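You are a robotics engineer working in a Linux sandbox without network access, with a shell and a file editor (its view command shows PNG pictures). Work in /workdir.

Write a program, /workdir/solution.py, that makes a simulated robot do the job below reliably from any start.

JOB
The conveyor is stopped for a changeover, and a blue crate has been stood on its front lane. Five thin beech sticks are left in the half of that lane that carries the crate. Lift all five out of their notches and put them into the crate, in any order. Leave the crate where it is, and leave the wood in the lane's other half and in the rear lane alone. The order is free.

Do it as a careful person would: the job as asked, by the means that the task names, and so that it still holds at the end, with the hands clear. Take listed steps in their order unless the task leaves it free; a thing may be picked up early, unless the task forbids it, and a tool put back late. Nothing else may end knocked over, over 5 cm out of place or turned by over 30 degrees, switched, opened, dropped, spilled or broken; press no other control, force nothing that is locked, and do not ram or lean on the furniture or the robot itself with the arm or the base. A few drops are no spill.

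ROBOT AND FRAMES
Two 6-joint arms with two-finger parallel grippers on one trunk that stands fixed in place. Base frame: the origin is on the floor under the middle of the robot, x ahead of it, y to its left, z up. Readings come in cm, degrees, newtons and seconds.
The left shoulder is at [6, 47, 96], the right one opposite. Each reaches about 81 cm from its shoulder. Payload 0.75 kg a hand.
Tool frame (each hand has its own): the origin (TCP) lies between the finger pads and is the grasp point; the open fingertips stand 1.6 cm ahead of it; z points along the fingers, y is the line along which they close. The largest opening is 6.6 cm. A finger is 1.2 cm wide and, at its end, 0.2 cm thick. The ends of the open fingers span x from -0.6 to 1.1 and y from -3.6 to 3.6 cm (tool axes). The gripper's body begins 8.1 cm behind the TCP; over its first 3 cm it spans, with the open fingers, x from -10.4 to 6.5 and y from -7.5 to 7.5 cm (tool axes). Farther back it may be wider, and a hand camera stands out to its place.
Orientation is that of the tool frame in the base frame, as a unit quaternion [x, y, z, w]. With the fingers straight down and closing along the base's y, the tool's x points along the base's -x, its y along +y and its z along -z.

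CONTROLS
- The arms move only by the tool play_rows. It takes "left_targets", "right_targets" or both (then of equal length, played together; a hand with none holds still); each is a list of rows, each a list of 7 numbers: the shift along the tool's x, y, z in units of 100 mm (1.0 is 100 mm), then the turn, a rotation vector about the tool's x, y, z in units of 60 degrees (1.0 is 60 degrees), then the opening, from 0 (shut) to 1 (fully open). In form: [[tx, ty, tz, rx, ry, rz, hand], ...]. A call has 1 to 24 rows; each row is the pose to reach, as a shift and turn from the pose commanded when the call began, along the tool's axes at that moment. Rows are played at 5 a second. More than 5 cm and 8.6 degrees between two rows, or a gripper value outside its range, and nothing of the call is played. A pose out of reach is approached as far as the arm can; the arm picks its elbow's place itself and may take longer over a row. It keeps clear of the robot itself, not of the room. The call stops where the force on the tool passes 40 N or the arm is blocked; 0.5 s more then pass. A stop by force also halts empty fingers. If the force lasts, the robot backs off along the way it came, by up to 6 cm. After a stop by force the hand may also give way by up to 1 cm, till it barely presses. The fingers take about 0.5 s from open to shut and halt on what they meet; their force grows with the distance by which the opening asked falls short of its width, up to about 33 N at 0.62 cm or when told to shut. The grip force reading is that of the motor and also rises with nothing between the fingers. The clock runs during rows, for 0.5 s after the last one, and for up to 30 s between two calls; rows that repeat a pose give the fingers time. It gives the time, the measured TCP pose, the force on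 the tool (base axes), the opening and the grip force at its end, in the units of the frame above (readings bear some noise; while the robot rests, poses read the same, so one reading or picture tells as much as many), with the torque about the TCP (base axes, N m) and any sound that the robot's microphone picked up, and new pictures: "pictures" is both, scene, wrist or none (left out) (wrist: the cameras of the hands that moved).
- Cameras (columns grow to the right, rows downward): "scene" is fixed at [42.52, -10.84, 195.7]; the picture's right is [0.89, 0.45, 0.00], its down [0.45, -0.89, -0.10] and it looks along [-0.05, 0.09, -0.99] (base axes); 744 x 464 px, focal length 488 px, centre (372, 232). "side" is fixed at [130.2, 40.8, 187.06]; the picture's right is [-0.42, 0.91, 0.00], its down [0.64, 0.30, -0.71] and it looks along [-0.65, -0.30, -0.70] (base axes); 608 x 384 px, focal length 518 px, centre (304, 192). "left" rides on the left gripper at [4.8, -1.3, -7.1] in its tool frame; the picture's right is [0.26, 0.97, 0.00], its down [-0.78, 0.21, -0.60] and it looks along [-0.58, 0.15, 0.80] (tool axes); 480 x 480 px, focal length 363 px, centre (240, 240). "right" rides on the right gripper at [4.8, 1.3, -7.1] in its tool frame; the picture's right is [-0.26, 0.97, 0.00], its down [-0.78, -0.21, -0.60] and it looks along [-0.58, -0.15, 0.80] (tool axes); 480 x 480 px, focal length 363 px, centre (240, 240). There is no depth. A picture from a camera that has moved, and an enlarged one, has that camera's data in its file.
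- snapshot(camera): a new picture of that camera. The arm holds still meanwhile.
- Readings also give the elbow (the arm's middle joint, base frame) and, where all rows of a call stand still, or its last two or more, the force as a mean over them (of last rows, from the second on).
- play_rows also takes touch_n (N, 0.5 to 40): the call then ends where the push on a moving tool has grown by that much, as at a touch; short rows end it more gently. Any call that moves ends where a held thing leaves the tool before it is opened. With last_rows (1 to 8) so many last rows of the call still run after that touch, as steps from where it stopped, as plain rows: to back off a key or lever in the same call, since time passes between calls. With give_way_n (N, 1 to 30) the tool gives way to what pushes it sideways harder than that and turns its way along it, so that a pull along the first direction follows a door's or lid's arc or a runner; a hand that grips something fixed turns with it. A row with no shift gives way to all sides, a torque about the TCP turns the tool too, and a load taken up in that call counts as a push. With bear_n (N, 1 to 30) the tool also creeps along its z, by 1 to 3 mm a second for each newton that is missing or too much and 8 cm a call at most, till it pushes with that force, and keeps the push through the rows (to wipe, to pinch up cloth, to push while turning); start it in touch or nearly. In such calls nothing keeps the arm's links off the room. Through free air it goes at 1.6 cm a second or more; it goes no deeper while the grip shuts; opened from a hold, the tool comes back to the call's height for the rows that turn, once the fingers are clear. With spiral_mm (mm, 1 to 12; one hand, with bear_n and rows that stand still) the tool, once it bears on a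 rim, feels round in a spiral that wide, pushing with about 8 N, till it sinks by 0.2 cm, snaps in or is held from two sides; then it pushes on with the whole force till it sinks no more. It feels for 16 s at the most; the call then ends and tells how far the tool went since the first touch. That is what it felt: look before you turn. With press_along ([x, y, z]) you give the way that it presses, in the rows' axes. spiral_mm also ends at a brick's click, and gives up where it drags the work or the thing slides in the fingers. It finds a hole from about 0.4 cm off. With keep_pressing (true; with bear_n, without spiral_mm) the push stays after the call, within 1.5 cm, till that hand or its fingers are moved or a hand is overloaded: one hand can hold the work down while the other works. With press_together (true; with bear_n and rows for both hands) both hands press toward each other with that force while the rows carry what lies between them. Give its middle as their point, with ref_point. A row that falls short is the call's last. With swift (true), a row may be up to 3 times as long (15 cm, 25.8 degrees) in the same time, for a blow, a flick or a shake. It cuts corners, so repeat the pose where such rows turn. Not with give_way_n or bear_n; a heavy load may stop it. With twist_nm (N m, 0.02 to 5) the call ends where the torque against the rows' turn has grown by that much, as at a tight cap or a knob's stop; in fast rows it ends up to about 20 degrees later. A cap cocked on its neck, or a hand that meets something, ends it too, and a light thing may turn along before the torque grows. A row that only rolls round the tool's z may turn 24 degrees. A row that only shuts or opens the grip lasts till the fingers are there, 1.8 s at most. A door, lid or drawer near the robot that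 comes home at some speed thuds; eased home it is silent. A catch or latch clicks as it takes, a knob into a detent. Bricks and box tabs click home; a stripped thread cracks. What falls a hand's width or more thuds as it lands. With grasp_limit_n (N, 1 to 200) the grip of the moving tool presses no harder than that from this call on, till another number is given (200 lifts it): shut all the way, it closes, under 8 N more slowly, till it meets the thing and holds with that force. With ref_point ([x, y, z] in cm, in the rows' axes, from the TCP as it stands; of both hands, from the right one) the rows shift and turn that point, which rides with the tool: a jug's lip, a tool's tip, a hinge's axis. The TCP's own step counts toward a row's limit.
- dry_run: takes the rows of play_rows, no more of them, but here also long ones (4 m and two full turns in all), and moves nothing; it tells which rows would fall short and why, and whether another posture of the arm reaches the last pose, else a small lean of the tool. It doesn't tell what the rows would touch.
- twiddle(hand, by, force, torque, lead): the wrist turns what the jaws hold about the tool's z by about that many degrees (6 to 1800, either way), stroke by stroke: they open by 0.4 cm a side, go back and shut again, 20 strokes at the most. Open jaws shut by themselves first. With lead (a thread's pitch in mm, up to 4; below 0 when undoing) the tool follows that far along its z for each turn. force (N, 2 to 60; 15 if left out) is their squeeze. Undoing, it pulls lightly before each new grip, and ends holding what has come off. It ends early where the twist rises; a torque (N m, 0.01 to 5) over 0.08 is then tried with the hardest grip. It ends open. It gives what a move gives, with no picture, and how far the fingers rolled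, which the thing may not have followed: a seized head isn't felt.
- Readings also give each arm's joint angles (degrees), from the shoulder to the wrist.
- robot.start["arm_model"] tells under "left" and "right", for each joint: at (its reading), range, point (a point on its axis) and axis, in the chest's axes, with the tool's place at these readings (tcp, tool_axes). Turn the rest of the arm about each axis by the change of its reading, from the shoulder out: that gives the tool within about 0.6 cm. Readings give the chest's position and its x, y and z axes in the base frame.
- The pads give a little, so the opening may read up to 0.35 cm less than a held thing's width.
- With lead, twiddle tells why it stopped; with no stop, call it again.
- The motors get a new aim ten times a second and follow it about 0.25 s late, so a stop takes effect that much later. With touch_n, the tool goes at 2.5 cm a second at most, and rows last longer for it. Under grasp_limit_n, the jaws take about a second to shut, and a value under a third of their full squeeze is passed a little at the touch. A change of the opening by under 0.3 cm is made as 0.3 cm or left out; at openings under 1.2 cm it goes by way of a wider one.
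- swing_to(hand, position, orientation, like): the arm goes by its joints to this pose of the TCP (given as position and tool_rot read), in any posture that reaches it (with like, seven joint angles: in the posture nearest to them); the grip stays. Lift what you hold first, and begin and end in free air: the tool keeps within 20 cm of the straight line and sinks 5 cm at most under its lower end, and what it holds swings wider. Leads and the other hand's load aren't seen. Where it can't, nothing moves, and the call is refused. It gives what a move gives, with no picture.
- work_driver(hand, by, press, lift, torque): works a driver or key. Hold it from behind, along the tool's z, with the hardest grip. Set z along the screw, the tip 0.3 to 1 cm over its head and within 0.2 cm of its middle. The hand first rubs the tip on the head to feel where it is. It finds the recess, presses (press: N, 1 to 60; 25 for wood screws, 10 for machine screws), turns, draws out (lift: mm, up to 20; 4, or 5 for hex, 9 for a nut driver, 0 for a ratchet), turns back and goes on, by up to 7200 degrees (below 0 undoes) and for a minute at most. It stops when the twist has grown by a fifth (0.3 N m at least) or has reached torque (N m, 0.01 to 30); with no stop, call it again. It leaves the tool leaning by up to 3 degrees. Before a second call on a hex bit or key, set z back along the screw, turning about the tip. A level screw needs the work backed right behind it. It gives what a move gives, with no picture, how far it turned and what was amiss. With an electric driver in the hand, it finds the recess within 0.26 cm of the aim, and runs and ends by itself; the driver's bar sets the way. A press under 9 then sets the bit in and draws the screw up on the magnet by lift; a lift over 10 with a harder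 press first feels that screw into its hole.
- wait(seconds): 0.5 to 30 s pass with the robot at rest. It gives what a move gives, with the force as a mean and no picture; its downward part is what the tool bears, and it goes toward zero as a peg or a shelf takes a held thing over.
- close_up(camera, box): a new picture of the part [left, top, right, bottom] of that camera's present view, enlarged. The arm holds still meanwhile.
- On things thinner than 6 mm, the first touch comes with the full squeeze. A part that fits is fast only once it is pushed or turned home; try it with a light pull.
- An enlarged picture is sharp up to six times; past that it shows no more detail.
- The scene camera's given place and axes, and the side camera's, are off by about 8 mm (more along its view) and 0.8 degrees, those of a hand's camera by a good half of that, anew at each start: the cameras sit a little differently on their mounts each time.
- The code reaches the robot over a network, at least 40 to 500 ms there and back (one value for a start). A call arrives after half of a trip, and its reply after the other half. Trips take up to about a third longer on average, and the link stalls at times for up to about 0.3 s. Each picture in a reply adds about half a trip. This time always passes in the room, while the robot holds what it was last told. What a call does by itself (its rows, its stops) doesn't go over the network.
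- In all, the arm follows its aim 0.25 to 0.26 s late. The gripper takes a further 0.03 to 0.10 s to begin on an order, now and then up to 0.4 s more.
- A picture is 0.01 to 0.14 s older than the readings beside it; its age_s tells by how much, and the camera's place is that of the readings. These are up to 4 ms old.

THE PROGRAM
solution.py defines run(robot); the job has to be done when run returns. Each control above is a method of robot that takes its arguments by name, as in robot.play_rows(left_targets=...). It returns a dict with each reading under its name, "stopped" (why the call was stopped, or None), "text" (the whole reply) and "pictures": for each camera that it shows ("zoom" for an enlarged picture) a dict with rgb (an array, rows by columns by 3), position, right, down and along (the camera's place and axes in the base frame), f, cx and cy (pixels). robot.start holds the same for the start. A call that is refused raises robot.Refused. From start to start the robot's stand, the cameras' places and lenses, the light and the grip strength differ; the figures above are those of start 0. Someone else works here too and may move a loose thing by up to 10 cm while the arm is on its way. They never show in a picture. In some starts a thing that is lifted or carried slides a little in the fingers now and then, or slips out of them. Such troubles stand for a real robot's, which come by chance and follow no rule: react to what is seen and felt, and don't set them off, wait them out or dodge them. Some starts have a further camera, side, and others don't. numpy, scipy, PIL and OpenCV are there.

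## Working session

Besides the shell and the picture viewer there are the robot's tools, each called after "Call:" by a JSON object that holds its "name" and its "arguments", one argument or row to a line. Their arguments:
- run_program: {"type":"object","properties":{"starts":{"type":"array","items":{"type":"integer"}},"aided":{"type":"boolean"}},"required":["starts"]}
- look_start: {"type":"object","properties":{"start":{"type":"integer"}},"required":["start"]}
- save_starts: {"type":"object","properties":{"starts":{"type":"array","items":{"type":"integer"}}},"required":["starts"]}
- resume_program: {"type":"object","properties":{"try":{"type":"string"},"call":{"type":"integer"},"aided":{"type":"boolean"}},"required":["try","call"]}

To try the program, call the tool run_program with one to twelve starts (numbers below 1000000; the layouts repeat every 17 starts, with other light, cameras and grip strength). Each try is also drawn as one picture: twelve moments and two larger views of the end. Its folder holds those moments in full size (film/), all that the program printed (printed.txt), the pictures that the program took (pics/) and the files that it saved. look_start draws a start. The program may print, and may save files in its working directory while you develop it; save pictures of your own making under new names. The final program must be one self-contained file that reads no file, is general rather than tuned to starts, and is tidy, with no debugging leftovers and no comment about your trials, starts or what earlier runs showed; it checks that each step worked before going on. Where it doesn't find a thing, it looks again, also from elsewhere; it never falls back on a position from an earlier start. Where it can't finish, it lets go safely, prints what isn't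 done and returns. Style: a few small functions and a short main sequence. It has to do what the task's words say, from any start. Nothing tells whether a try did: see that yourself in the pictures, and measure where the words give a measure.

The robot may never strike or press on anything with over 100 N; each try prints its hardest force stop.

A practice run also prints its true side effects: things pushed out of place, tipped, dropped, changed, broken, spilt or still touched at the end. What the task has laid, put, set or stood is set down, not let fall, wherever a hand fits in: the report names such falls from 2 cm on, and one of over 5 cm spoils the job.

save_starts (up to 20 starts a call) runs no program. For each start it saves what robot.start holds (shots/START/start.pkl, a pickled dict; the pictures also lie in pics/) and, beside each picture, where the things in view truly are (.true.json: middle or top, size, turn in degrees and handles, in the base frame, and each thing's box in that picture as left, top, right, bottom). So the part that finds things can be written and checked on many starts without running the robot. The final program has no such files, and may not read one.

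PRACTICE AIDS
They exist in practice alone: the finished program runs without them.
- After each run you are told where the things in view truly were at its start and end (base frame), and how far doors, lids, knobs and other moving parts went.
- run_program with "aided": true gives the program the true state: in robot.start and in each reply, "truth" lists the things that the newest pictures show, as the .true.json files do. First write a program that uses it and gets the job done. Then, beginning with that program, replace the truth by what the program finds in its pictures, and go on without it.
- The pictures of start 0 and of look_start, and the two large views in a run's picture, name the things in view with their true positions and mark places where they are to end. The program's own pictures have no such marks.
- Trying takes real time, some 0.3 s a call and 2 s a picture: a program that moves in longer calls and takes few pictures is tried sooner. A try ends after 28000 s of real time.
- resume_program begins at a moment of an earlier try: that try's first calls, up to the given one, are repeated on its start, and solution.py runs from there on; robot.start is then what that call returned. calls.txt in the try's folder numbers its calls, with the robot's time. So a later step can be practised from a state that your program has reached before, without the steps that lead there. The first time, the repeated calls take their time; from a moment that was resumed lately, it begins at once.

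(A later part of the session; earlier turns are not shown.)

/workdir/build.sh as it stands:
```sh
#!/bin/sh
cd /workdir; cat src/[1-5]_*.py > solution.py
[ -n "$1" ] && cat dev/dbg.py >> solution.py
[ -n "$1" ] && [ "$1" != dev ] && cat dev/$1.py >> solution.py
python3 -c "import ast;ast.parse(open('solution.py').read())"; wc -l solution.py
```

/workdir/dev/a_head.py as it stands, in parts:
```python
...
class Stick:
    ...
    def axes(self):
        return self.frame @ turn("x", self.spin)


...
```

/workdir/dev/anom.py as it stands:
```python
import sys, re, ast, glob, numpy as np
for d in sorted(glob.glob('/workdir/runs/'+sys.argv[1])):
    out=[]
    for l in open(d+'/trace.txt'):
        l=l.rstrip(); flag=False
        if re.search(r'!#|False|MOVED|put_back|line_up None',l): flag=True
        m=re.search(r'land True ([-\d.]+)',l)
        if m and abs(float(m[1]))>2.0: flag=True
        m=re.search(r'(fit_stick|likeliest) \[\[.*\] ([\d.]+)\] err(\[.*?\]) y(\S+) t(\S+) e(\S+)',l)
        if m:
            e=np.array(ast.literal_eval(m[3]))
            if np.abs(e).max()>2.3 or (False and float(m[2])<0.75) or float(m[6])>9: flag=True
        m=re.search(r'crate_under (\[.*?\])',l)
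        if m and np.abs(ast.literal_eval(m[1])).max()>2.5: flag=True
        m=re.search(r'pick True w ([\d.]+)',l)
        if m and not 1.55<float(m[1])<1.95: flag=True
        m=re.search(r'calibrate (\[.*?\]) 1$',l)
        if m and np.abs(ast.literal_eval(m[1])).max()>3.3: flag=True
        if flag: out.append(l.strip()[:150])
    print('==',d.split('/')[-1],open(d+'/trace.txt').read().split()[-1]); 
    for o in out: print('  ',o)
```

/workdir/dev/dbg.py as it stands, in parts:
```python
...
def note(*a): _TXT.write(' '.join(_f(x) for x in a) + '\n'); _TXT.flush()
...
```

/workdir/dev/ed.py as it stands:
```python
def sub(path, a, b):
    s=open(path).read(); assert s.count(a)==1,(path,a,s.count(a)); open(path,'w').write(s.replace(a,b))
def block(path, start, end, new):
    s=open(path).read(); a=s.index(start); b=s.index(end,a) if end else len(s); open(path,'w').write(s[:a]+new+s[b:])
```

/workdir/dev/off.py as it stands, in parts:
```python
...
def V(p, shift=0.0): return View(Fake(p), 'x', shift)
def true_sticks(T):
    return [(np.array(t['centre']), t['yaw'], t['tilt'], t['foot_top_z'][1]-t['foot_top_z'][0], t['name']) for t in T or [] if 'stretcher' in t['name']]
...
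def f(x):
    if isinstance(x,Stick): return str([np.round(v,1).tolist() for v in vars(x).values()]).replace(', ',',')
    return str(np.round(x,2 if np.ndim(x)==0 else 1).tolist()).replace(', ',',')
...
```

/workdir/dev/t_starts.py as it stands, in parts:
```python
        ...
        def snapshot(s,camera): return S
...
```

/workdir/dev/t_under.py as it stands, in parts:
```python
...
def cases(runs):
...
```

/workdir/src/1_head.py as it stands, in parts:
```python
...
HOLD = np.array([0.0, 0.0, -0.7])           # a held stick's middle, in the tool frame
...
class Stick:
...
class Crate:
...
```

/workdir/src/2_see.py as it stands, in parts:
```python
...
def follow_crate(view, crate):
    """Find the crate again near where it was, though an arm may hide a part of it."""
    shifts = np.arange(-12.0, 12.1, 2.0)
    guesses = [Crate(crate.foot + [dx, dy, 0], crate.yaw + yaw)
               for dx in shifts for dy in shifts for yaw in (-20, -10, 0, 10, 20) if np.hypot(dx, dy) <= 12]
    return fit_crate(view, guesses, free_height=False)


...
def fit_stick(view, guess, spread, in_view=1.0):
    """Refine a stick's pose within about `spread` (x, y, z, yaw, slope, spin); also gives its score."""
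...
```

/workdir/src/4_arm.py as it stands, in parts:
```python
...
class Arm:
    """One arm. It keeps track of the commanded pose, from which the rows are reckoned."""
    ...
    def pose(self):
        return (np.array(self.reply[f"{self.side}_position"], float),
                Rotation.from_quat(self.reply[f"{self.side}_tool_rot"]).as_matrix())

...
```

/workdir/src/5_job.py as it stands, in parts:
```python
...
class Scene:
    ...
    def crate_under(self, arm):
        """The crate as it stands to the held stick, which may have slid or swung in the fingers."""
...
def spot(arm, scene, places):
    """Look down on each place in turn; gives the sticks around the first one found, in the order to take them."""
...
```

```bash
cd /workdir && python3 dev/anom.py '021_*'; cat > dev/t_track.py <<'E'
from off import *
r=sys.argv[1]; last=None
for e in pickle.load(open('/workdir/runs/'+r+'/log.pkl','rb')):
    if 'scene' in e['pictures'] and e.get('truth'):
        s=' '.join((t['name'][0]+f(np.array(t['centre']))) for t in e['truth'] if 'stretcher' in t['name'] and abs(t['centre'][1])<17)+' C'+f(np.array([t for t in e['truth'] if t['name']=='good crate'][0]['top'][:2]))
        if s!=last: print(e['n'],e['tag'][-18:],s)
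        last=s
E
cd dev; python3 t_track.py 021_start305 | tail -9; python3 t_track.py 021_start304 | tail -9
```

```text
== 021_start301 36.97
   #67 pick True w 3.12
   #119 pick True w 2.62
== 021_start302 41.41
   !#119 t152 [fetch lay] left [54.6,25.0,89.1] w 0.0 the held thing left the tool; the comm []
   #120 fetch left 2 -> False
   #134 pick True w 3.4
== 021_start303 36.15
== 021_start304 45.23
   #16 calibrate [1.6,-2.4,3.8] 1
   !#117 t187 [fetch lay] left [53.9,24.7,91.4] w 0.0 the held thing left the tool; the comm []
   #118 fetch left 2 -> False
   #132 pick True w 2.88
   #244 likeliest [[[48.0,0.3,98.9],-7.3,-23.7,105.7] 0.77] err[2.6,1.5,-0.8] y0 t113 e5.3
   #258 land True 3.25
   #266 land True 2.84
== 021_start305 37.92
   #16 pick True w 1.5
   #64 pick True w 1.55
   #192 land True 2.02
   #201 land True 2.08
== 021_start306 37.25
   #16 calibrate [4.2,-0.9,1.0] 1
   #21 likeliest [[[43.1,-1.7,98.7],0.4,-2.6,66.1] 0.26] err[2.4,-0.6,0.2] y3 t66 e8.6
   #86 land True 3.04
   #181 pick True w 1.37
   #231 pick True w 1.46
== 021_start307 35.01
== 021_start308 35.53
   #180 pick True w 1.52
   #231 pick True w 1.54
== 021_start309 37.13
   #124 likeliest [[[42.5,-1.8,99.3],-1.1,0.9,69.6] 0.31] err[1.8,-3.0,1.4] y-2 t77 e4.1
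   #181 pick True w 1.53
== 021_start310 43.45
   #16 pick True w 3.26
   !#18 t28 [fetch lay] left [55.0,31.8,86.8] w 0.0 the held thing left the tool; the comm []
   #19 fetch left 0 -> False
   #84 pick True w 2.18
   #249 likeliest [[[48.8,-2.0,97.5],-4.8,-25.3,105.1] 0.74] err[2.6,2.3,-1.4] y-1 t104 e3.6
   #264 land True 3.15
   #272 land True 3.14
== 021_start317 39.24
   #117 likeliest [[[49.7,-0.0,98.1],4.4,-3.4,64.4] 0.8] err[0.1,-0.3,-0.4] y5 t66 e10.3
   #171 pick True w 1.52
   #220 pick True w 3.11
   #240 land True 2.61
== 021_start334 34.22
   #58 pick True w 1.53
117 lay/line_up/follow t[45.4,2.9,98.6] t[45.0,-3.7,76.6] t[45.4,-8.5,76.6] C[46.7,2.4]
121 lay/descend/follow t[45.2,1.5,87.9] t[45.0,-3.7,76.6] t[45.4,-8.5,76.6] C[46.7,2.4]
149 fetch/follow t[45.1,-1.5,76.6] t[45.0,-6.0,76.6] t[45.3,-8.2,76.6] C[46.6,2.9]
176 lay/line_up/follow t[45.1,-1.5,76.6] t[45.0,-6.0,76.6] t[45.3,-8.2,76.6] s[44.9,2.0,97.7] C[46.6,2.9]
180 lay/descend/follow t[45.1,-1.5,76.6] t[45.0,-6.0,76.6] t[45.3,-8.2,76.6] s[45.3,3.0,86.1] C[46.6,2.9]
210 fetch/follow t[45.1,-1.6,76.6] t[45.0,-6.1,76.6] t[45.2,-8.3,76.6] s[45.0,6.5,76.6] C[46.5,2.8]
227 lay/line_up/follow t[45.1,-1.6,76.6] t[45.0,-6.1,76.6] t[45.2,-8.3,76.6] s[45.0,6.5,76.6] t[45.4,-0.6,97.6] C[46.5,2.8]
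231 lay/descend/follow t[45.1,-1.6,76.6] t[45.0,-6.1,76.6] t[45.2,-8.3,76.6] s[45.0,6.5,76.6] t[45.1,1.3,86.4] C[46.5,2.8]
253 fetch/follow t[44.8,-3.6,76.6] t[44.9,-6.3,76.6] t[45.2,-8.4,76.6] s[50.3,7.4,76.6] t[45.3,1.9,76.6] C[46.4,2.7]
137 lay/line_up/follow t[45.0,1.9,98.5] t[44.4,-3.5,75.9] t[44.6,-8.9,76.6] C[46.9,1.6]
141 lay/descend/follow t[45.0,2.6,89.2] t[44.4,-3.5,75.9] t[44.6,-8.9,76.6] C[46.9,1.6]
172 fetch/follow t[45.2,-0.3,75.9] t[44.6,-5.3,75.9] t[44.6,-9.0,76.6] C[46.9,1.6]
201 lay/line_up/follow t[45.2,-0.3,75.9] t[44.6,-5.3,75.9] t[44.6,-9.0,76.6] s[45.0,1.3,100.5] C[46.9,1.6]
205 lay/descend/follow t[45.2,-0.3,75.9] t[44.6,-5.3,75.9] t[44.6,-9.0,76.6] s[46.9,4.3,88.8] C[46.9,1.6]
227 fetch/follow t[45.1,-0.7,75.9] t[44.5,-5.7,75.9] t[44.6,-9.4,76.6] s[46.0,5.5,76.6] C[46.8,1.3]
244 lay/line_up/follow t[45.1,-0.7,75.9] t[44.5,-5.7,75.9] t[44.6,-9.4,76.6] s[46.0,5.5,76.6] t[45.4,-1.2,99.7] C[46.8,1.3]
248 lay/descend/follow t[45.1,-0.7,75.9] t[44.5,-5.7,75.9] t[44.6,-9.4,76.6] s[46.0,5.5,76.6] t[43.3,5.6,88.8] C[46.8,1.3]
275 fetch/follow t[45.1,-0.7,75.9] t[44.5,-5.7,75.9] t[44.6,-9.4,76.6] s[49.4,9.9,76.6] t[42.8,3.8,76.6] C[46.8,1.3]
```

```bash
cd /workdir/dev && cat > t_under2.py <<'E'
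from t_under import *
R=[]
for r,e,p,shift,side,g in cases(sys.argv[1]):
    v=V(p,shift); ct=np.array(g['top'])-[0,0,1.2]
    crate=follow_crate(v,Crate(ct.copy(),0.))
    if crate is None: continue
    tcp=np.array(e[side+'_position']); axes=Rotation.from_quat(e[side+'_tool_rot']).as_matrix(); w=e[side+'_gripper_width']
    t=max(true_sticks(e['truth']),key=lambda t:t[0][2])
    if t[0][2]<90: continue
    c=tcp+axes@HOLD; lean=-np.arcsin(axes[1,2])
    want=(ct-t[0])-(crate.foot-c)
    out={}
    for name,swing,spread in (('0',0,[1.5,1,0.7,3,6,8]),('m',-15,[1.5,1,0.7,3,6,8]),('p',15,[1.5,1,0.7,3,6,8]),('t',0,[1.5,1,0.5,3,2.5,8]),('u',0,[1.0,0.8,0.4,2.5,1.5,6])):
        seen,sc=fit_stick(v,Stick(c,crate.yaw-swing*np.sin(lean),swing*np.cos(lean),90*(w<2.5)-np.degrees(lean)),spread)
        out[name]=(sc,c-seen.centre,seen.slope,seen.yaw)
    R.append((r,e['n'],side,want,t,out))
pickle.dump(R,open('/tmp/under_%s.pkl'%sys.argv[2],'wb'))
E
(python3 t_under2.py '012* 013* 020*' a & python3 t_under2.py '017* 018* 021*' b; wait)
cat > /tmp/a.py <<'E'
import pickle,numpy as np
R=pickle.load(open('/tmp/under_a.pkl','rb'))+pickle.load(open('/tmp/under_b.pkl','rb'))
ramp=lambda v,a,b:np.clip((v-a)/(b-a),0,1)
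W=np.array([r[3][:2] for r in R]); print(len(R),'want mean',W.mean(0),'sd',W.std(0))
def ev(name,fn):
    E=np.array([r[3][:2]-fn(r[5]) for r in R]); print('%-12s'%name,'mean',E.mean(0).round(2),'rms',np.sqrt((E**2).mean(0)).round(2),'x min/max',np.sort(E[:,0])[[0,1,2,-3,-2,-1]].round(1),'y',np.sort(E[:,1])[[0,1,-2,-1]].round(1))
tr=lambda o,k=1:k*np.clip(o[1][:2],-2.5,2.5)*[ramp(o[0],.25,.45),ramp(o[0],.1,.3)]
ev('none',lambda o:0)
for k in '0tu': ev(k,lambda o:tr(o[k])); ev(k+' .75',lambda o:tr(o[k],.75))
for h in (.05,.1,.2):
    ev('seeds %g'%h,lambda o:tr(max([(o[k][0]-h*(k!='0'),k,o[k]) for k in '0mp'])[2]))
E
python3 /tmp/a.py
```

```text
224 want mean [-0.49445304 -0.05273908] sd [0.88765091 0.80958956]
none         mean [-0.49 -0.05] rms [1.02 0.81] x min/max [-3.5 -3.3 -3.   1.4  1.4  1.7] y [-2.3 -2.2  1.6  1.7]
0            mean [-0.24 -0.08] rms [0.6  0.69] x min/max [-3.4 -2.5 -1.9  0.9  0.9  1.2] y [-3.5 -3.3  2.7  3.5]
0 .75        mean [-0.3  -0.08] rms [0.63 0.62] x min/max [-3.4 -2.4 -1.9  0.7  0.8  1. ] y [-3.  -2.8  2.3  3. ]
t            mean [-0.24 -0.09] rms [0.6  0.67] x min/max [-3.4 -2.4 -2.   0.8  0.9  1.3] y [-3.7 -3.4  2.8  3.5]
t .75        mean [-0.3  -0.08] rms [0.64 0.6 ] x min/max [-3.4 -2.4 -2.1  0.7  0.8  1. ] y [-3.1 -2.9  2.3  2.9]
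u            mean [-0.26 -0.11] rms [0.62 0.55] x min/max [-3.4 -2.4 -2.   0.7  0.8  0.9] y [-3.4 -3.1  1.   2.7]
u .75        mean [-0.32 -0.09] rms [0.65 0.51] x min/max [-3.4 -2.4 -2.1  0.7  0.7  0.7] y [-2.8 -2.6  1.   2.2]
seeds 0.05   mean [-0.21 -0.06] rms [0.61 0.62] x min/max [-3.4 -1.9 -1.8  0.9  1.5  2.6] y [-3.5 -3.3  2.6  3.6]
seeds 0.1    mean [-0.22 -0.06] rms [0.62 0.63] x min/max [-3.4 -2.5 -1.9  0.9  1.5  2.6] y [-3.5 -3.3  2.7  3.6]
seeds 0.2    mean [-0.24 -0.06] rms [0.6  0.64] x min/max [-3.4 -2.5 -1.9  0.9  0.9  1.2] y [-3.5 -3.3  2.7  3.5]
```

```bash
cd /workdir/dev && cat >> /tmp/a.py <<'E'
print()
for cy in (1.0,1.5,2.5):
  for lo,hi in ((.1,.3),(.25,.45),(.4,.6)):
    ev('u %g %g'%(cy,lo),lambda o:np.clip(o['u'][1][:2],[-2.5,-cy],[2.5,cy])*ramp(o['u'][0],lo,hi))
for r in R:
    o=r[5]['u']; e=r[3][:2]-tr(o)
    if abs(e[0])>1.5 or abs(e[1])>1.5: print(r[0],r[1],r[2],'want',r[3][:2].round(1),'got',o[1][:2].round(1),'sc %.2f'%o[0],'yaw %.0f e %.1f'%(r[4][1],r[4][3]))
E
python3 /tmp/a.py | tail -n +12
```

```text
u 1 0.1      mean [-0.23 -0.11] rms [0.65 0.5 ] x min/max [-3.4 -2.4 -2.   1.4  2.   2.2] y [-2.2 -2.2  1.   1.6]
u 1 0.25     mean [-0.26 -0.11] rms [0.62 0.52] x min/max [-3.4 -2.4 -2.   0.7  0.8  0.9] y [-2.2 -2.2  1.   1. ]
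u 1 0.4      mean [-0.27 -0.1 ] rms [0.63 0.56] x min/max [-3.5 -2.3 -2.   0.7  0.8  0.9] y [-2.3 -2.2  1.2  1.3]
u 1.5 0.1    mean [-0.23 -0.11] rms [0.65 0.51] x min/max [-3.4 -2.4 -2.   1.4  2.   2.2] y [-2.7 -2.7  1.   2.1]
u 1.5 0.25   mean [-0.26 -0.13] rms [0.62 0.52] x min/max [-3.4 -2.4 -2.   0.7  0.8  0.9] y [-2.7 -2.2  1.   1. ]
u 1.5 0.4    mean [-0.27 -0.12] rms [0.63 0.55] x min/max [-3.5 -2.3 -2.   0.7  0.8  0.9] y [-2.3 -2.2  1.2  1.3]
u 2.5 0.1    mean [-0.23 -0.11] rms [0.65 0.55] x min/max [-3.4 -2.4 -2.   1.4  2.   2.2] y [-3.4 -3.1  1.   2.7]
u 2.5 0.25   mean [-0.26 -0.13] rms [0.62 0.53] x min/max [-3.4 -2.4 -2.   0.7  0.8  0.9] y [-3.1 -2.2  1.   1.1]
u 2.5 0.4    mean [-0.27 -0.12] rms [0.63 0.56] x min/max [-3.5 -2.3 -2.   0.7  0.8  0.9] y [-2.3 -2.2  1.2  1.3]
012_start20 180 right want [-1.7 -1.3] got [-2.   0.9] sc 0.50 yaw 9 e 11.3
012_start3 233 right want [-1.5 -1.9] got [ 0.4 -3.3] sc 0.39 yaw 0 e 4.0
013_start12 230 right want [-2.2 -1. ] got [ 0.3 -0.5] sc 0.46 yaw 23 e 18.2
020_start225 275 right want [-2.1  0.2] got [-0.5  0.2] sc 0.85 yaw -1 e 5.4
017_start206 110 left want [-1.8 -0.6] got [-0.  -1.1] sc 0.51 yaw 2 e 4.4
017_start215 264 right want [ 1.1 -0.1] got [1.4 1.6] sc 0.50 yaw -7 e 10.5
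017_start221 289 right want [-1.7  0.1] got [0.2 0.5] sc 0.69 yaw 11 e 11.3
018_start207 210 right want [-2.2 -0.7] got [-0.2 -0.5] sc 0.84 yaw 9 e 11.1
018_start221 255 right want [-1.  -1.2] got [-0.6  1.9] sc 0.46 yaw 13 e 10.6
018_start221 306 right want [-0.6 -1.5] got [-1.1  0.5] sc 0.41 yaw 11 e 10.4
018_start225 285 right want [-3.5  0. ] got [-0.1 -0.5] sc 0.49 yaw 7 e 14.5
018_start232 262 right want [ 0.5 -0.6] got [0.8 1.1] sc 0.36 yaw -2 e 5.8
021_start306 71 left want [-0.5  0.7] got [-0.3 -2.3] sc 0.28 yaw 2 e 6.9
021_start309 124 left want [-0.1 -1.2] got [-1.5  2.1] sc 0.30 yaw -2 e 4.1
```

```bash
cd /workdir && cat > /tmp/e.py <<'E'
import sys; sys.path.insert(0,'dev')
from ed import *
J='src/5_job.py'
block(J,'    def crate_under(','def spot(','''    def crate_under(self, arm):
        """The crate as it stands to the held stick, which may have slid in the fingers."""
        tcp, axes = arm.pose
        held = Stick(tcp + axes @ HOLD, self.crate.yaw, 0, 90 * (arm.width < 2.5) + np.degrees(np.arcsin(axes[1, 2])))
        seen, score = fit_stick(self.view, held, [1, 0.8, 0.4, 2.5, 1.5, 6])
        limit = np.array([2.5, 1.0, 0.0])
        offset = np.clip(held.centre - seen.centre, -limit, limit) * ramp(score, 0.25, 0.45)
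        return Crate(self.crate.foot + offset, self.crate.yaw)


''')
E
python3 /tmp/e.py; cd dev; python3 t_track.py 021_start305 | head -9; cut -c1-170 ../runs/021_start305/trace.txt | head -42
```

```text
3   C[47.0,1.5]
21 lay/line_up/follow t[45.7,1.7,99.2] C[47.0,1.5]
25 lay/descend/follow t[45.5,1.1,87.8] C[47.0,1.5]
52 fetch/follow t[45.3,-4.3,76.6] C[46.8,2.1]
69 lay/line_up/follow t[45.8,2.1,99.1] t[45.3,-4.3,76.6] C[46.8,2.1]
73 lay/descend/follow t[45.3,1.2,87.7] t[45.3,-4.3,76.6] C[46.8,2.1]
100 fetch/follow t[45.0,-3.7,76.6] t[45.4,-8.5,76.6] C[46.7,2.4]
117 lay/line_up/follow t[45.4,2.9,98.6] t[45.0,-3.7,76.6] t[45.4,-8.5,76.6] C[46.7,2.4]
121 lay/descend/follow t[45.2,1.5,87.9] t[45.0,-3.7,76.6] t[45.4,-8.5,76.6] C[46.7,2.4]
 #4 places [[53.9,38.3,71.4] [53.9,31.6,71.4] [53.9,25.0,71.4]] crate [[46.6,1.4,72.7],0.3] err[-0.4,-0.1,-1.1] wood []
  #7 likeliest [[[55.1,39.0,71.0],-3.8,-1.5,46.0] 0.91] err[0.6,0.5,-1.5] y0 t45 e3.6
 #7 spot 6 [[[55.1,39.0,71.0],-3.8,-1.5,46.0] [[54.7,32.3,70.7],-3.3,-2.1,46.0]]
  #8 plan_grasp [22.5 6.6] 12
   #12 likeliest [[[55.7,37.8,70.9],-4.5,0.0,46.2] 0.91] err[1.2,-0.7,-1.6] y0 t45 e3.6
   #14 likeliest [[[55.2,37.8,71.2],-4.6,-0.5,47.5] 0.93] err[0.7,-0.7,-1.3] y0 t45 e3.6
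 #16 pick True w 1.5
 #16 calibrate [1.4,-0.5,-0.2] 1
    #21 likeliest [[[46.6,1.0,97.9],3.2,1.9,55.1] 0.93] err[0.9,-0.7,-1.3] y3 t56 e4.3
   #21 crate_under [0.0,-0.1,0.0] err[1.0,-0.7,-1.3]
  #21 line_up D[[46.8,-0.4,75.5] -4.96 -3.23] w 1.5
   #36 land True 1.42
   #43 land True 1.42
  #43 set_down True [0.2,-0.2,1.4]
#50 fetch left 0 -> True
 #52 places [[55.2,31.1,71.2] [55.2,24.5,71.2]] crate [[47.9,1.5,72.5],-0.1] err[1.1,-0.6,-1.3] wood [[-8.0 -5.25]]
  #55 likeliest [[[55.3,32.3,71.2],-3.7,-2.1,44.9] 0.91] err[0.7,0.5,-1.3] y0 t45 e3.6
 #55 spot 5 [[[55.3,32.3,71.2],-3.7,-2.1,44.9] [[54.9,25.6,70.6],-3.1,-2.7,6.3]]
  #56 plan_grasp [25.0 6.6] 12
   #60 likeliest [[[55.0,31.1,70.9],-4.1,-1.7,47.1] 0.9] err[0.4,-0.7,-1.6] y0 t45 e3.6
   #62 likeliest [[[54.7,30.9,71.1],-4.2,-2.0,46.7] 0.89] err[0.1,-0.9,-1.4] y0 t45 e3.6
 #64 pick True w 1.55
 #64 calibrate [1.1,-0.6,-0.3] 2
    #69 likeliest [[[46.6,1.4,98.3],1.8,3.4,57.7] 0.91] err[0.8,-0.7,-0.8] y2 t59 e4.9
   #69 crate_under [-0.4,0.0,0.0] err[0.5,-0.7,-1.3]
  #69 line_up D[[46.0,-0.2,75.4] -4.32 -3.58] w 1.54
   #84 land True 1.45
   #91 land True 1.44
  #91 set_down True [0.2,-0.1,1.4]
#98 fetch left 1 -> True
 #100 places [[55.0,24.2,71.2]] crate [[47.6,1.7,72.5],-0.4] err[0.9,-0.7,-1.3] wood [[-12.5 -10.0] [-8.0 -5.0]]
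  #103 likeliest [[[55.3,25.5,71.7],-3.4,-0.4,50.1] 0.97] err[0.8,0.4,-0.8] y0 t45 e3.6
 #103 spot 4 [[[55.3,25.5,71.7],-3.4,-0.4,50.1]]
  #104 plan_grasp [22.5 6.6] 12
   #108 likeliest [[[54.9,24.7,71.4],-4.6,0.0,49.4] 0.93] err[0.4,-0.4,-1.1] y0 t45 e3.6
   #110 likeliest [[[55.0,24.3,71.4],-4.6,-0.3,49.3] 0.94] err[0.5,-0.8,-1.1] y0 t45 e3.6
 #112 pick True w 1.58
 #112 calibrate [1.1,-0.5,-0.2] 3
    #117 likeliest [[[46.2,2.3,97.5],2.4,0.9,58.0] 0.88] err[0.8,-0.6,-1.1] y3 t61 e4.3
   #117 crate_under [0.1,0.1,0.0] err[1.0,-0.5,-1.3]
  #117 line_up D[[46.4,0.2,75.5] -1.78 -2.29] w 1.58
   #133 land True 1.45
```

```bash
cd /workdir && ./build.sh && awk 'length>120{print FILENAME": "FNR": "length}' src/*.py; python3 -m pyflakes solution.py 2>&1 | head; python3 - <<'E'
import ast,re
s=open('/workdir/solution.py').read(); t=ast.parse(s)
names=[n.name for n in ast.walk(t) if isinstance(n,(ast.FunctionDef,ast.ClassDef))]+[x.id for n in t.body if isinstance(n,ast.Assign) for tg in n.targets for x in ast.walk(tg) if isinstance(x,ast.Name)]
print(len(names),[n for n in names if len(re.findall(r'\b'+n+r'\b',s))<2])
print(sorted([(n.end_lineno-n.lineno+1,n.name) for n in ast.walk(t) if isinstance(n,ast.FunctionDef)])[::-1][:8])
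E
cat src/5_job.py
```

```text
803 solution.py
src/2_see.py: 207: 121
python3.13: No module named pyflakes
110 ['run']
[(28, 'stick_score'), (25, 'plan_descent'), (24, 'fetch'), (22, 'plan_grasp'), (21, 'find_sticks'), (20, 'run'), (17, 'land'), (16, 'stick_lines')]
# ---------------------------------------------------------------- the job

class Scene:
    """The crate, the wood in it and the sticks beside it, as a fixed camera shows them."""

    def __init__(self, robot):
        self.robot, self.shift, self.errors = robot, np.zeros(3), []
        for camera in [name for name in ("scene", "side") if name in robot.start["pictures"]] * 2:
            self.camera, self.view = camera, View(robot, camera)
            self.crate = find_crate(self.view)
            if self.crate:
                break
        else:
            raise Trouble("the crate is not to be seen")
        self.home = self.crate
        self.lane = self.crate.foot[0]
        self.wood = wood_in_crate(self.view, self.crate)

    def follow(self):
        """Find the crate in a new picture; True if it has not moved."""
        for _ in range(3):
            self.view = View(self.robot, self.camera, self.shift)
            before, crate = self.crate, follow_crate(self.view, self.crate)
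            if crate:
                self.crate = crate
                return np.linalg.norm(crate.foot - before.foot) < 1.5 and abs(crate.yaw - before.yaw) < 4
        raise Trouble("the crate is no longer to be seen")

    def wanted(self, view, sticks):
        """Those in the crate's half of the front lane, and not seen through its top, in the order to take them.

        One that lies askew may rest on others and comes first. The rest go from left to right,
        which frees the side toward which the hand leans.
        """
        sticks = [stick for stick in sticks if self.crate.beside(stick.centre) > -3
                  and self.crate.beside(view.on_level(view.project(stick.centre), self.crate.rim)) > 0
                  and np.all(np.abs(self.home.local(stick.centre)[:2]) < [CRATE_OUTER[0], HALF_LANE])]
        return sorted(sticks, key=lambda stick: (abs(stick.yaw - self.home.yaw) < 7, -stick.centre[1]))

    def places(self, side):
        """The middles of the sticks on one side of the crate, taken to lie at the height of the notches."""
        middle = self.home.world([0, OUTWARD[side] * 29, -NOTCH])
        return [self.view.on_level(self.view.project(stick.centre), middle[2])
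                for stick in self.wanted(self.view, find_sticks(self.view, middle, (15, 21, 0)))]

    def lookouts(self, side):
        """Places whose surroundings cover one side of the crate."""
        return [np.array([self.lane, self.home.foot[1] + OUTWARD[side] * y, self.home.foot[2] - NOTCH])
                for y in (23, 33, 43)]

    def calibrate(self, place, stick):
        """Correct the camera by a stick that it showed at `place` and a hand camera then found from close by."""
        error = stick.centre - place
        if abs(stick.spin - 45) < 15 and abs(stick.slope) < 8:
            self.errors.append(self.shift + error * (np.abs(error) < (4.5 if self.errors else 8)))
            change = np.median(self.errors, axis=0) - self.shift
            self.shift, self.lane = self.shift + change, stick.centre[0]
            self.crate, self.home = (Crate(crate.foot + change, crate.yaw) for crate in (self.crate, self.home))

    def crate_under(self, arm):
        """The crate as it stands to the held stick, which may have slid in the fingers."""
        tcp, axes = arm.pose
        held = Stick(tcp + axes @ HOLD, self.crate.yaw, 0, 90 * (arm.width < 2.5) + np.degrees(np.arcsin(axes[1, 2])))
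        seen, score = fit_stick(self.view, held, [1, 0.8, 0.4, 2.5, 1.5, 6])
        limit = np.array([2.5, 1.0, 0.0])
        offset = np.clip(held.centre - seen.centre, -limit, limit) * ramp(score, 0.25, 0.45)
        return Crate(self.crate.foot + offset, self.crate.yaw)


def spot(arm, scene, places):
    """Look down on each place in turn; gives the sticks around the first one found, in the order to take them."""
    for place in places:
        for _ in range(3):
            place = scene.crate.kept_off(place, 7)
            arm.move((np.array([place[0] - 12, place[1], scene.crate.rim + 6]), hand_axes(0, -8, scene.home.frame)))
            view = arm.look()
            sticks = scene.wanted(view, find_sticks(view, place, (15, 14, 2.5)))
            if not sticks:
                break
            sticks[0] = settle(view, sticks[0])
            if np.linalg.norm((scene.crate.kept_off(sticks[0].centre, 7) - place)[:2]) < 5:
                return sticks
            place = np.array([*sticks[0].centre[:2], place[2]])
    return []


def approach(arm, stick, lean, pitch, rim):
    """Close in on the stick, fitting it anew from each stop; gives it as last seen, or None if it is gone."""
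    tcp, axes = grasp_pose(stick, lean, pitch, 9)
    if not arm.move((np.array([*tcp[:2], rim + 2]), axes), (tcp, axes), step=2.0):
        return None
    for back, least_score in ((4.5, 0.45), (0, 0.25)):
        guesses = [replace(stick, centre=stick.centre + aside * stick.frame[:, 1]) for aside in (0, -1.5, 1.5)]
        seen, score = likeliest(arm.look(), guesses, (0, 0.04, 0.04), [0.7, 0.8, 0.8, 2, 2, 6], in_view=0.3)
        stick = seen if score > 0.45 else stick
        if score < least_score or not arm.creep(grasp_pose(stick, lean, pitch, back)):
            return None
    return stick


def pick(arm, scene, sticks, pitch):
    """Grip the first of the sticks; gives it as it lay, or None, with the fingers open and clear."""
    lean, opening = plan_grasp(arm.side, sticks[0], sticks[1:], pitch, scene.crate, arm.missed)
    arm.grip(opening)
    stick = approach(arm, sticks[0], lean, pitch, scene.crate.rim)
    if stick:
        arm.grip(0)
        if arm.holding and arm.width < 4:
            arm.missed.clear()
            return stick
        arm.grip(opening)
    arm.missed.append(lean)
    arm.shift(-5 * arm.aim[1][:, 2], 1.5)
    return None


def line_up(arm, scene, laid, pitch):
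    """Bring the held stick over the crate and plan its way down; None if it is lost or the crate keeps moving."""
    for _ in range(3):
        tcp, axes = plan_descent(arm.side, scene.crate, scene.wood, laid, pitch).path[0]
        if not (arm.move((tcp + 2 * UP, axes)) and arm.shift(-4 * UP, 1.0)):
            return None
        if scene.follow():
            return plan_descent(arm.side, scene.crate_under(arm), scene.wood, laid, pitch)
    return None


def descend(arm, scene, descent):
    """Follow the way into the crate; False if the hand is held up or the crate is moved meanwhile."""
    *upper, last = [arm.corrected(pose) for pose in descent.path[1:]]
    return (arm.move(*upper, step=1.5) and scene.follow() and arm.move(last, step=1.5)
            and np.linalg.norm(arm.pose[0] - descent.path[-1][0]) < 2.5)


def set_down(arm, descent):
    """Lower the stick to the crate's floor and slide it aside; True once it is borne there.

    If it comes to stand on other wood, it feels for the floor on either side.
    """
    level = descent.floor[0][2]
    borne = arm.shift(-2 * UP, 1.0) and arm.land(level)
    if borne and np.linalg.norm(descent.rest[0] - descent.floor[0]) > 0.8:
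        lift = (arm.height - level + 1.2) * UP
        arm.move(*[(tcp + lift, axes) for tcp, axes in (descent.floor, descent.rest)], step=0.7)
        borne = arm.land(level)
    for sidestep in OUTWARD[arm.side] * np.array([[0, 2, 0], [0, -4, 0]]):
        if borne and arm.height > level + 3:
            borne = arm.shift(2.5 * UP, 1.0) and arm.shift(sidestep, 1.0) and arm.land(level)
    return borne and arm.height < level + 5


def lay(arm, scene, laid, pitch):
    """Carry the gripped stick into the crate and let go of it there; True if it was set down."""
    tcp, axes = arm.aim
    if not (arm.move((scene.crate.kept_off(tcp + 5 * UP, 6), axes), step=1.0) and arm.rise_to(scene.crate.rim + CARRY)):
        return False
    for _ in range(3):
        descent = line_up(arm, scene, laid, pitch) if arm.holding else None
        if descent:
            borne = descend(arm, scene, descent) and set_down(arm, descent)
            if borne:
                arm.let_go()
            arm.move(*[pose for pose in descent.path[::-1] if pose[0][2] > arm.height])
            if borne:
                return True
    return False


def put_back(arm, pose, rim):
    """Set the held stick down where it was taken or, if the hand can't get there, where it is."""
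    tcp, axes = pose
    over = np.array([*tcp[:2], rim + CARRY])
    if arm.rise_to(over[2]) and arm.move((over, axes), (tcp + 8 * UP, axes), step=2.0):
        arm.creep((tcp + 5 * UP, axes))
    arm.land(tcp[2] + 1)
    arm.let_go()


def fetch(arm, scene, laid):
    """Take one stick from this arm's side to the crate. True if it got there, None if that side has none."""
    scene.follow()
    scene.wood = wood_in_crate(scene.view, scene.crate)
    places = scene.places(arm.side)
    if laid >= STICKS and not places:
        return None
    arm.grip(FULL_OPENING)
    sticks = spot(arm, scene, places + (scene.lookouts(arm.side) if laid < STICKS else []))
    if not sticks:
        return None
    scene.follow()
    pitch = min((12, 18, 24), key=lambda p: plan_descent(arm.side, scene.crate, scene.wood, laid, p).cost + p / 12)
    stick = pick(arm, scene, sticks, pitch)
    if not stick:
        return False
    origin = arm.pose
    if places:
        scene.calibrate(places[0], stick)
    try:
        return lay(arm, scene, laid, pitch)
    finally:
        if arm.holding:
            put_back(arm, origin, scene.crate.rim)


def withdraw(arm, rim):
    if not arm.rise_to(rim + 8):
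        raise Trouble(f"the {arm.side} hand can't be lifted clear")
    arm.park()


def run(robot):
    arms = [Arm(robot, side) for side in SHOULDER]
    laid = 0
    try:
        for arm in arms:
            arm.park()
        scene = Scene(robot)
        for arm in arms * 2:
            for _ in range(STICKS + 2):
                try:
                    arrived = fetch(arm, scene, laid)
                finally:
                    withdraw(arm, scene.crate.rim)
                if arrived is None:
                    break
                laid += arrived
    except (Trouble, robot.Refused) as trouble:
        print(f"Stopped: {trouble}.")
    print("All five sticks are in the crate." if laid >= STICKS else
          f"Not done: only {laid} of the five sticks are known to be in the crate.")
```

```bash
cd /workdir && cat > dev/watch.py <<'E'
_lay = lay; _play = Arm.play; _S['watch'] = False
def lay(arm, scene, laid, pitch):
    _S['watch'] = laid == 4
    try: return _lay(arm, scene, laid, pitch)
    finally: _S['watch'] = False
def play(self, poses):
    r = _play(self, poses)
    if _S['watch'] and self.height < 92:
        self.robot.snapshot(camera='scene')
        T = [t for t in _S['robot'].truth or [] if 'stretcher' in t['name'] and t['centre'][1] > -3]
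        note('  W', _S['robot'].n, _S['stack'][-1], self.pose[0], self.width, [np.array(t['centre']) for t in T])
    return r
Arm.play = play
E
./build.sh watch
```

```text
885 solution.py
```

Call:
{"name": "run_program", "arguments": {
  "starts": [305,15],
  "aided": true
}}

```text
start 305: the program ran to its end; ended at 434 s after 277 calls; force stops 0; side effects: none; picture: runs/022_start305/film.png
truly, at the start (base frame, cm): thin beech stretcher middle [54.5, 25.1, 72.5], turned 0.0 degrees; good crate top [47.0, 1.5, 75.0], turned 0.0 degrees; thin beech stretcher middle [54.6, 31.8, 72.5], turned 0.0 degrees; thin beech stretcher middle [54.5, 38.5, 72.5], turned 0.0 degrees; stained beech stretcher middle [54.4, -28.9, 72.5], turned 0.0 degrees; thin beech stretcher middle [54.6, -35.6, 72.5], turned 0.0 degrees; blue crate middle [47.0, 1.5, 82.3], turned 0.0 degrees
truly, at the end (base frame, cm): thin beech stretcher middle [44.7, -3.5, 76.6], turned 4.0 degrees; good crate top [46.6, 2.2, 75.0], turned -1.0 degrees; thin beech stretcher middle [45.0, -6.5, 76.6], turned -1.0 degrees; thin beech stretcher middle [45.0, -9.3, 76.6], turned -4.0 degrees; stained beech stretcher middle [44.6, 7.1, 76.6], turned -1.0 degrees; thin beech stretcher middle [44.9, 2.1, 76.6], turned 0.0 degrees; pressure knob middle [32.5, -55.7, 70.5], turned to 1440.0 degrees (shut 0.0, open 1440.0)
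truly, parts that move: pressure knob turns from 0 (shut) to 1440 (open) degrees: 1440 at the start, 1440 to 1440 on the way, 1440 at the end; walking beam slides from 0 (shut) to 67 (open) mm: 0 at the start, 0 to 0 on the way, 0 at the end; beam lift slides from 0 (shut) to 61 (open) mm: -0 at the start, -0 to -0 on the way, -0 at the end
All five sticks are in the crate.

start 15: the program ran to its end; ended at 472 s after 287 calls; force stops 0; side effects: none; picture: runs/022_start15/film.png
truly, at the start (base frame, cm): thin beech stretcher middle [54.5, 25.1, 72.5], turned 0.0 degrees; good crate top [47.0, 1.5, 75.0], turned 0.0 degrees; thin beech stretcher middle [54.6, 31.8, 72.5], turned 0.0 degrees; thin beech stretcher middle [54.4, 38.6, 72.5], turned 0.0 degrees; stained beech stretcher middle [54.4, -28.8, 72.5], turned 0.0 degrees; thin beech stretcher middle [54.6, -35.6, 72.5], turned 0.0 degrees; blue crate middle [47.0, 1.5, 82.3], turned 0.0 degrees
truly, at the end (base frame, cm): thin beech stretcher middle [45.0, -3.7, 76.6], turned -1.0 degrees; good crate top [46.8, 1.6, 75.0], turned 0.0 degrees; thin beech stretcher middle [45.7, -6.1, 76.6], turned -4.0 degrees; thin beech stretcher middle [44.9, -8.2, 76.6], turned -3.0 degrees; stained beech stretcher middle [45.2, 6.3, 76.6], turned -4.0 degrees; thin beech stretcher middle [45.1, 2.3, 76.6], turned 0.0 degrees; pressure knob middle [32.5, -55.7, 70.5], turned to 1440.0 degrees (shut 0.0, open 1440.0)
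truly, parts that move: pressure knob turns from 0 (shut) to 1440 (open) degrees: 1440 at the start, 1440 to 1440 on the way, 1440 at the end; walking beam slides from 0 (shut) to 67 (open) mm: 0 at the start, 0 to 0 on the way, 0 at the end; beam lift slides from 0 (shut) to 61 (open) mm: -0 at the start, -0 to -0 on the way, -0 at the end
All five sticks are in the crate.
```

```bash
cd /workdir && for s in 305 15; do grep " W " runs/022_start$s/trace.txt | cut -c1-130; echo; done
```

```text
  W 224 lay [55.7,-35.2,75.3] 1.86 [[45.2,-1.8,76.6] [44.7,6.8,76.6]]
  W 231 descend [46.5,2.0,90.4] 1.84 [[45.2,-1.8,76.6] [44.7,6.8,76.6] [45.0,1.5,90.1]]
  W 233 descend [46.5,2.3,86.3] 1.84 [[45.2,-1.8,76.6] [44.7,6.8,76.6] [45.1,1.8,86.0]]
  W 236 descend [46.6,2.9,82.4] 1.84 [[45.2,-1.8,76.6] [44.7,6.8,76.6] [45.2,2.3,82.2]]
  W 238 set_down [46.7,3.1,80.9] 1.84 [[45.2,-1.8,76.6] [44.7,6.8,76.6] [45.3,2.5,80.5]]
  W 240 land [46.6,3.1,80.0] 1.84 [[45.2,-1.8,76.6] [44.7,6.8,76.6] [45.3,2.5,79.8]]
  W 242 land [46.6,3.1,79.5] 1.84 [[45.2,-1.8,76.6] [44.7,6.8,76.6] [45.3,2.5,79.3]]
  W 244 land [46.6,3.1,78.9] 1.84 [[45.2,-1.8,76.6] [44.7,6.8,76.6] [45.3,2.5,78.6]]
  W 246 land [46.7,3.2,78.4] 1.84 [[45.2,-1.8,76.6] [44.7,6.8,76.6] [45.3,2.6,78.2]]
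  W 248 land [46.6,3.2,77.8] 1.84 [[45.2,-1.8,76.6] [44.7,6.8,76.6] [45.3,2.5,77.6]]
  W 250 land [46.6,3.2,77.4] 1.84 [[45.2,-1.8,76.6] [44.7,6.8,76.6] [45.3,2.6,77.3]]
  W 252 land [46.7,3.3,77.4] 1.82 [[45.2,-1.8,76.6] [44.7,6.8,76.6] [45.4,2.7,77.3]]
  W 254 land [46.8,3.5,77.4] 1.82 [[45.2,-1.8,76.6] [44.7,6.8,76.6] [45.5,2.8,77.3]]
  W 256 land [46.9,3.7,77.5] 1.82 [[45.2,-1.8,76.6] [44.7,6.8,76.6] [45.6,3.0,77.3]]
  W 258 land [46.9,3.6,77.5] 1.82 [[45.2,-1.8,76.6] [44.7,6.8,76.6] [45.6,2.9,77.3]]
  W 260 lay [46.8,3.8,77.8] 3.9 [[45.2,-2.3,76.6] [44.7,7.1,76.6] [45.6,3.3,76.6]]
  W 262 lay [44.9,1.5,79.6] 3.94 [[44.6,7.1,76.6] [44.9,2.1,76.6]]
  W 264 lay [46.4,3.0,83.2] 3.94 [[44.6,7.1,76.6] [44.9,2.1,76.6]]
  W 266 lay [46.3,2.4,84.8] 3.94 [[44.6,7.1,76.6] [44.9,2.1,76.6]]
  W 268 lay [46.5,2.1,88.8] 3.94 [[44.6,7.1,76.6] [44.9,2.1,76.6]]

  W 231 lay [54.5,-34.7,76.3] 1.85 [[45.4,-1.3,76.6] [45.2,6.3,76.6]]
  W 239 descend [45.0,2.1,88.3] 1.82 [[45.4,-1.3,76.6] [45.2,6.3,76.6] [45.6,1.7,88.4]]
  W 242 descend [45.1,2.5,84.1] 1.82 [[45.4,-1.3,76.6] [45.2,6.3,76.6] [45.7,2.1,84.0]]
  W 244 set_down [45.2,2.9,82.6] 1.82 [[45.4,-1.3,76.6] [45.2,6.3,76.6] [45.8,2.3,82.5]]
  W 246 land [45.2,2.8,82.0] 1.82 [[45.4,-1.3,76.6] [45.2,6.3,76.6] [45.8,2.3,81.9]]
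  W 248 land [45.1,2.8,81.7] 1.82 [[45.4,-1.3,76.6] [45.2,6.3,76.6] [45.8,2.3,81.6]]
  W 250 land [45.2,2.9,81.2] 1.82 [[45.4,-1.3,76.6] [45.2,6.3,76.6] [45.8,2.3,81.1]]
  W 252 land [45.2,2.9,80.5] 1.82 [[45.4,-1.3,76.6] [45.2,6.3,76.6] [45.7,2.4,80.4]]
  W 254 land [45.0,2.9,79.8] 1.82 [[45.4,-1.3,76.6] [45.2,6.3,76.6] [45.7,2.3,79.7]]
  W 256 land [45.1,3.0,79.2] 1.82 [[45.4,-1.3,76.6] [45.2,6.3,76.6] [45.7,2.4,79.1]]
  W 258 land [45.0,2.9,78.5] 1.82 [[45.4,-1.3,76.6] [45.2,6.3,76.6] [45.7,2.3,78.4]]
  W 260 land [45.0,3.0,78.1] 1.82 [[45.4,-1.3,76.6] [45.2,6.3,76.6] [45.7,2.4,78.0]]
  W 262 land [45.0,3.1,77.7] 1.82 [[45.4,-1.3,76.6] [45.2,6.3,76.6] [45.7,2.5,77.6]]
  W 264 land [45.0,3.2,77.6] 1.82 [[45.4,-1.3,76.6] [45.2,6.3,76.6] [45.7,2.6,77.5]]
  W 266 land [45.0,3.4,77.4] 1.82 [[45.4,-1.3,76.6] [45.2,6.3,76.6] [45.7,2.8,77.3]]
  W 268 land [44.9,3.2,77.2] 1.82 [[45.4,-1.6,76.6] [45.2,6.3,76.6] [45.6,2.6,77.2]]
  W 270 lay [44.9,3.2,77.2] 3.86 [[45.2,6.3,76.6] [45.6,3.4,76.6]]
  W 272 lay [43.7,1.5,80.0] 3.94 [[45.2,6.3,76.6] [45.1,2.3,76.6]]
  W 274 lay [44.9,2.6,84.4] 3.94 [[45.2,6.3,76.6] [45.1,2.3,76.6]]
  W 276 lay [44.9,1.9,86.1] 3.94 [[45.2,6.3,76.6] [45.1,2.3,76.6]]
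  W 278 lay [45.0,1.5,90.2] 3.94 [[45.2,6.3,76.6] [45.1,2.3,76.6]]
```

```bash
cd /workdir && sed -n '231,256p' runs/021_start305/calls.txt | cut -c1-150; python3 - <<'E'
import pickle
for m in pickle.load(open('/workdir/runs/021_start305/moves.pkl','rb')):
    if 230<m[0]<254: print(m[0],m[1][-16:],m[3],m[5],m[6])
E
cat > solution.py <<'E'
def run(robot):
    r = robot.snapshot(camera='scene')
    print([(t['name'][:3], t['centre']) for t in r['truth'] if 'stretcher' in t['name']])
E
```

```text
231 382.0 s snapshot
232 383.8 s play_rows
233 385.1 s play_rows
234 386.6 s play_rows
235 387.8 s play_rows
236 389.1 s play_rows
237 390.4 s play_rows
238 391.8 s play_rows
239 393.1 s play_rows
240 394.4 s play_rows
241 395.7 s play_rows
242 397.0 s play_rows
243 398.3 s play_rows
244 400.4 s play_rows
245 401.9 s play_rows
246 403.6 s play_rows
247 404.6 s play_rows
248 406.1 s play_rows
249 407.4 s play_rows
250 408.6 s play_rows
251 409.9 s play_rows
252 413.2 s play_rows
253 413.6 s snapshot
254 415.7 s play_rows
255 416.1 s snapshot
256 418.1 s play_rows
232 etch/lay/descend [46.17, 2.32, 82.41] [-14.4, -25.3, 1.3] 1.82
233 tch/lay/set_down [46.28, 2.51, 80.76] [-1.9, -3.4, 4.7] 1.82
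234 ay/set_down/land [46.29, 2.51, 80.12] [-5.3, -7.3, 4.0] 1.82
235 ay/set_down/land [46.32, 2.64, 79.76] [3.2, 5.4, 4.6] 1.82
236 ay/set_down/land [46.25, 2.56, 78.92] [-6.3, -10.6, 3.5] 1.82
237 ay/set_down/land [46.28, 2.61, 78.5] [-0.3, -1.2, 4.6] 1.82
238 ay/set_down/land [46.29, 2.63, 77.95] [-0.2, 0.7, 3.8] 1.82
239 ay/set_down/land [46.25, 2.7, 77.49] [-2.0, -3.6, 5.1] 1.82
240 ay/set_down/land [46.31, 2.74, 77.33] [-5.9, -6.7, 9.6] 1.82
241 ay/set_down/land [46.38, 2.82, 77.3] [-14.6, -19.3, 14.8] 1.82
242 ay/set_down/land [46.53, 3.01, 77.31] [-14.1, -19.1, 18.4] 1.84
243 ay/set_down/land [46.67, 3.17, 77.29] [-15.8, -20.3, 21.8] 1.84
244 ay/set_down/land [46.55, 3.01, 77.32] [15.3, 22.4, 1.3] 1.82
245 fetch/lay [46.36, 3.07, 77.41] [10.9, 18.7, 1.5] 3.86
246 fetch/lay [44.18, 1.57, 79.34] [15.4, 23.2, -7.7] 3.94
247 fetch/lay [46.06, 2.45, 83.19] [-15.4, -22.2, 1.7] 3.94
248 fetch/lay [46.0, 1.86, 84.74] [16.5, 24.1, -3.8] 3.94
249 fetch/lay [46.12, 1.56, 88.74] [15.1, 22.1, -3.9] 3.94
250 fetch/lay [46.0, 0.97, 92.5] [5.1, 8.0, -6.1] 3.94
251 fetch/lay [46.04, 0.62, 96.85] [-0.9, 0.0, -9.4] 3.94
252  [22.3, -37.44, 108.09] [7.9, 6.3, 7.0] 3.94
```

Call:
{"name": "resume_program", "arguments": {
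  "try": "021_start305",
  "call": 244,
  "aided": true
}}

```text
start 305: the program ran to its end; ended at 401 s after 1 calls; force stops 0; side effects: stretcher a is still touched; good crate is still touched; picture: runs/023_start305/film.png
truly, at the start (base frame, cm): thin beech stretcher middle [54.5, 25.1, 72.5], turned 0.0 degrees; good crate top [47.0, 1.5, 75.0], turned 0.0 degrees; thin beech stretcher middle [54.6, 31.8, 72.5], turned 0.0 degrees; thin beech stretcher middle [54.5, 38.5, 72.5], turned 0.0 degrees; stained beech stretcher middle [54.4, -28.9, 72.5], turned 0.0 degrees; thin beech stretcher middle [54.6, -35.6, 72.5], turned 0.0 degrees; blue crate middle [47.0, 1.5, 82.3], turned 0.0 degrees
truly, at the end (base frame, cm): thin beech stretcher middle [45.1, -1.9, 76.6], turned 4.0 degrees; good crate top [46.5, 2.8, 75.0], turned -1.0 degrees; thin beech stretcher middle [45.0, -6.1, 76.6], turned 0.0 degrees; thin beech stretcher middle [45.2, -8.3, 76.6], turned -2.0 degrees; stained beech stretcher middle [45.0, 6.5, 76.6], turned 0.0 degrees; thin beech stretcher middle [45.5, 2.3, 77.2], turned 1.0 degrees; blue crate middle [46.5, 2.8, 82.3], turned -1.0 degrees; walking beam middle [55.4, 8.4, 66.2], slid to 0.0 (shut 0.0, open 6.7); beam lift middle [55.3, -3.8, 57.1], slid to -0.0 (shut 0.0, open 6.1)
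truly, parts that move: pressure knob turns from 0 (shut) to 1440 (open) degrees: 1440 at the start, 1440 to 1440 on the way, 1440 at the end; walking beam slides from 0 (shut) to 67 (open) mm: 0 at the start, 0 to 0 on the way, 0 at the end; beam lift slides from 0 (shut) to 61 (open) mm: -0 at the start, -0 to -0 on the way, -0 at the end
[('thi', [45.1, -1.9, 76.6]), ('thi', [45.0, -6.1, 76.6]), ('thi', [45.2, -8.3, 76.6]), ('sta', [45.0, 6.5, 76.6]), ('thi', [45.5, 2.3, 77.2])]
```

Call:
{"name": "resume_program", "arguments": {
  "try": "021_start305",
  "call": 246,
  "aided": true
}}

```text
start 305: the program ran to its end; ended at 404 s after 1 calls; force stops 0; side effects: stretcher a is still touched; picture: runs/024_start305/film.png
truly, at the start (base frame, cm): thin beech stretcher middle [54.5, 25.1, 72.5], turned 0.0 degrees; good crate top [47.0, 1.5, 75.0], turned 0.0 degrees; thin beech stretcher middle [54.6, 31.8, 72.5], turned 0.0 degrees; thin beech stretcher middle [54.5, 38.5, 72.5], turned 0.0 degrees; stained beech stretcher middle [54.4, -28.9, 72.5], turned 0.0 degrees; thin beech stretcher middle [54.6, -35.6, 72.5], turned 0.0 degrees; blue crate middle [47.0, 1.5, 82.3], turned 0.0 degrees
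truly, at the end (base frame, cm): thin beech stretcher middle [44.8, -3.6, 76.6], turned 3.0 degrees; good crate top [46.4, 2.7, 75.0], turned -1.0 degrees; thin beech stretcher middle [44.9, -6.3, 76.6], turned 0.0 degrees; thin beech stretcher middle [45.2, -8.4, 76.6], turned -1.0 degrees; stained beech stretcher middle [44.9, 6.8, 76.6], turned -1.0 degrees; thin beech stretcher middle [45.3, 2.0, 76.6], turned 1.0 degrees; blue crate middle [46.4, 2.7, 82.3], turned -1.0 degrees; walking beam middle [55.4, 8.4, 66.2], slid to 0.0 (shut 0.0, open 6.7); beam lift middle [55.3, -3.8, 57.1], slid to -0.0 (shut 0.0, open 6.1)
truly, parts that move: walking beam slides from 0 (shut) to 67 (open) mm: 0 at the start, 0 to 0 on the way, 0 at the end; beam lift slides from 0 (shut) to 61 (open) mm: -0 at the start, -0 to -0 on the way, -0 at the end
[('thi', [44.8, -3.6, 76.6]), ('thi', [44.9, -6.3, 76.6]), ('thi', [45.2, -8.4, 76.6]), ('sta', [44.9, 6.8, 76.6]), ('thi', [45.3, 2.0, 76.6])]
```

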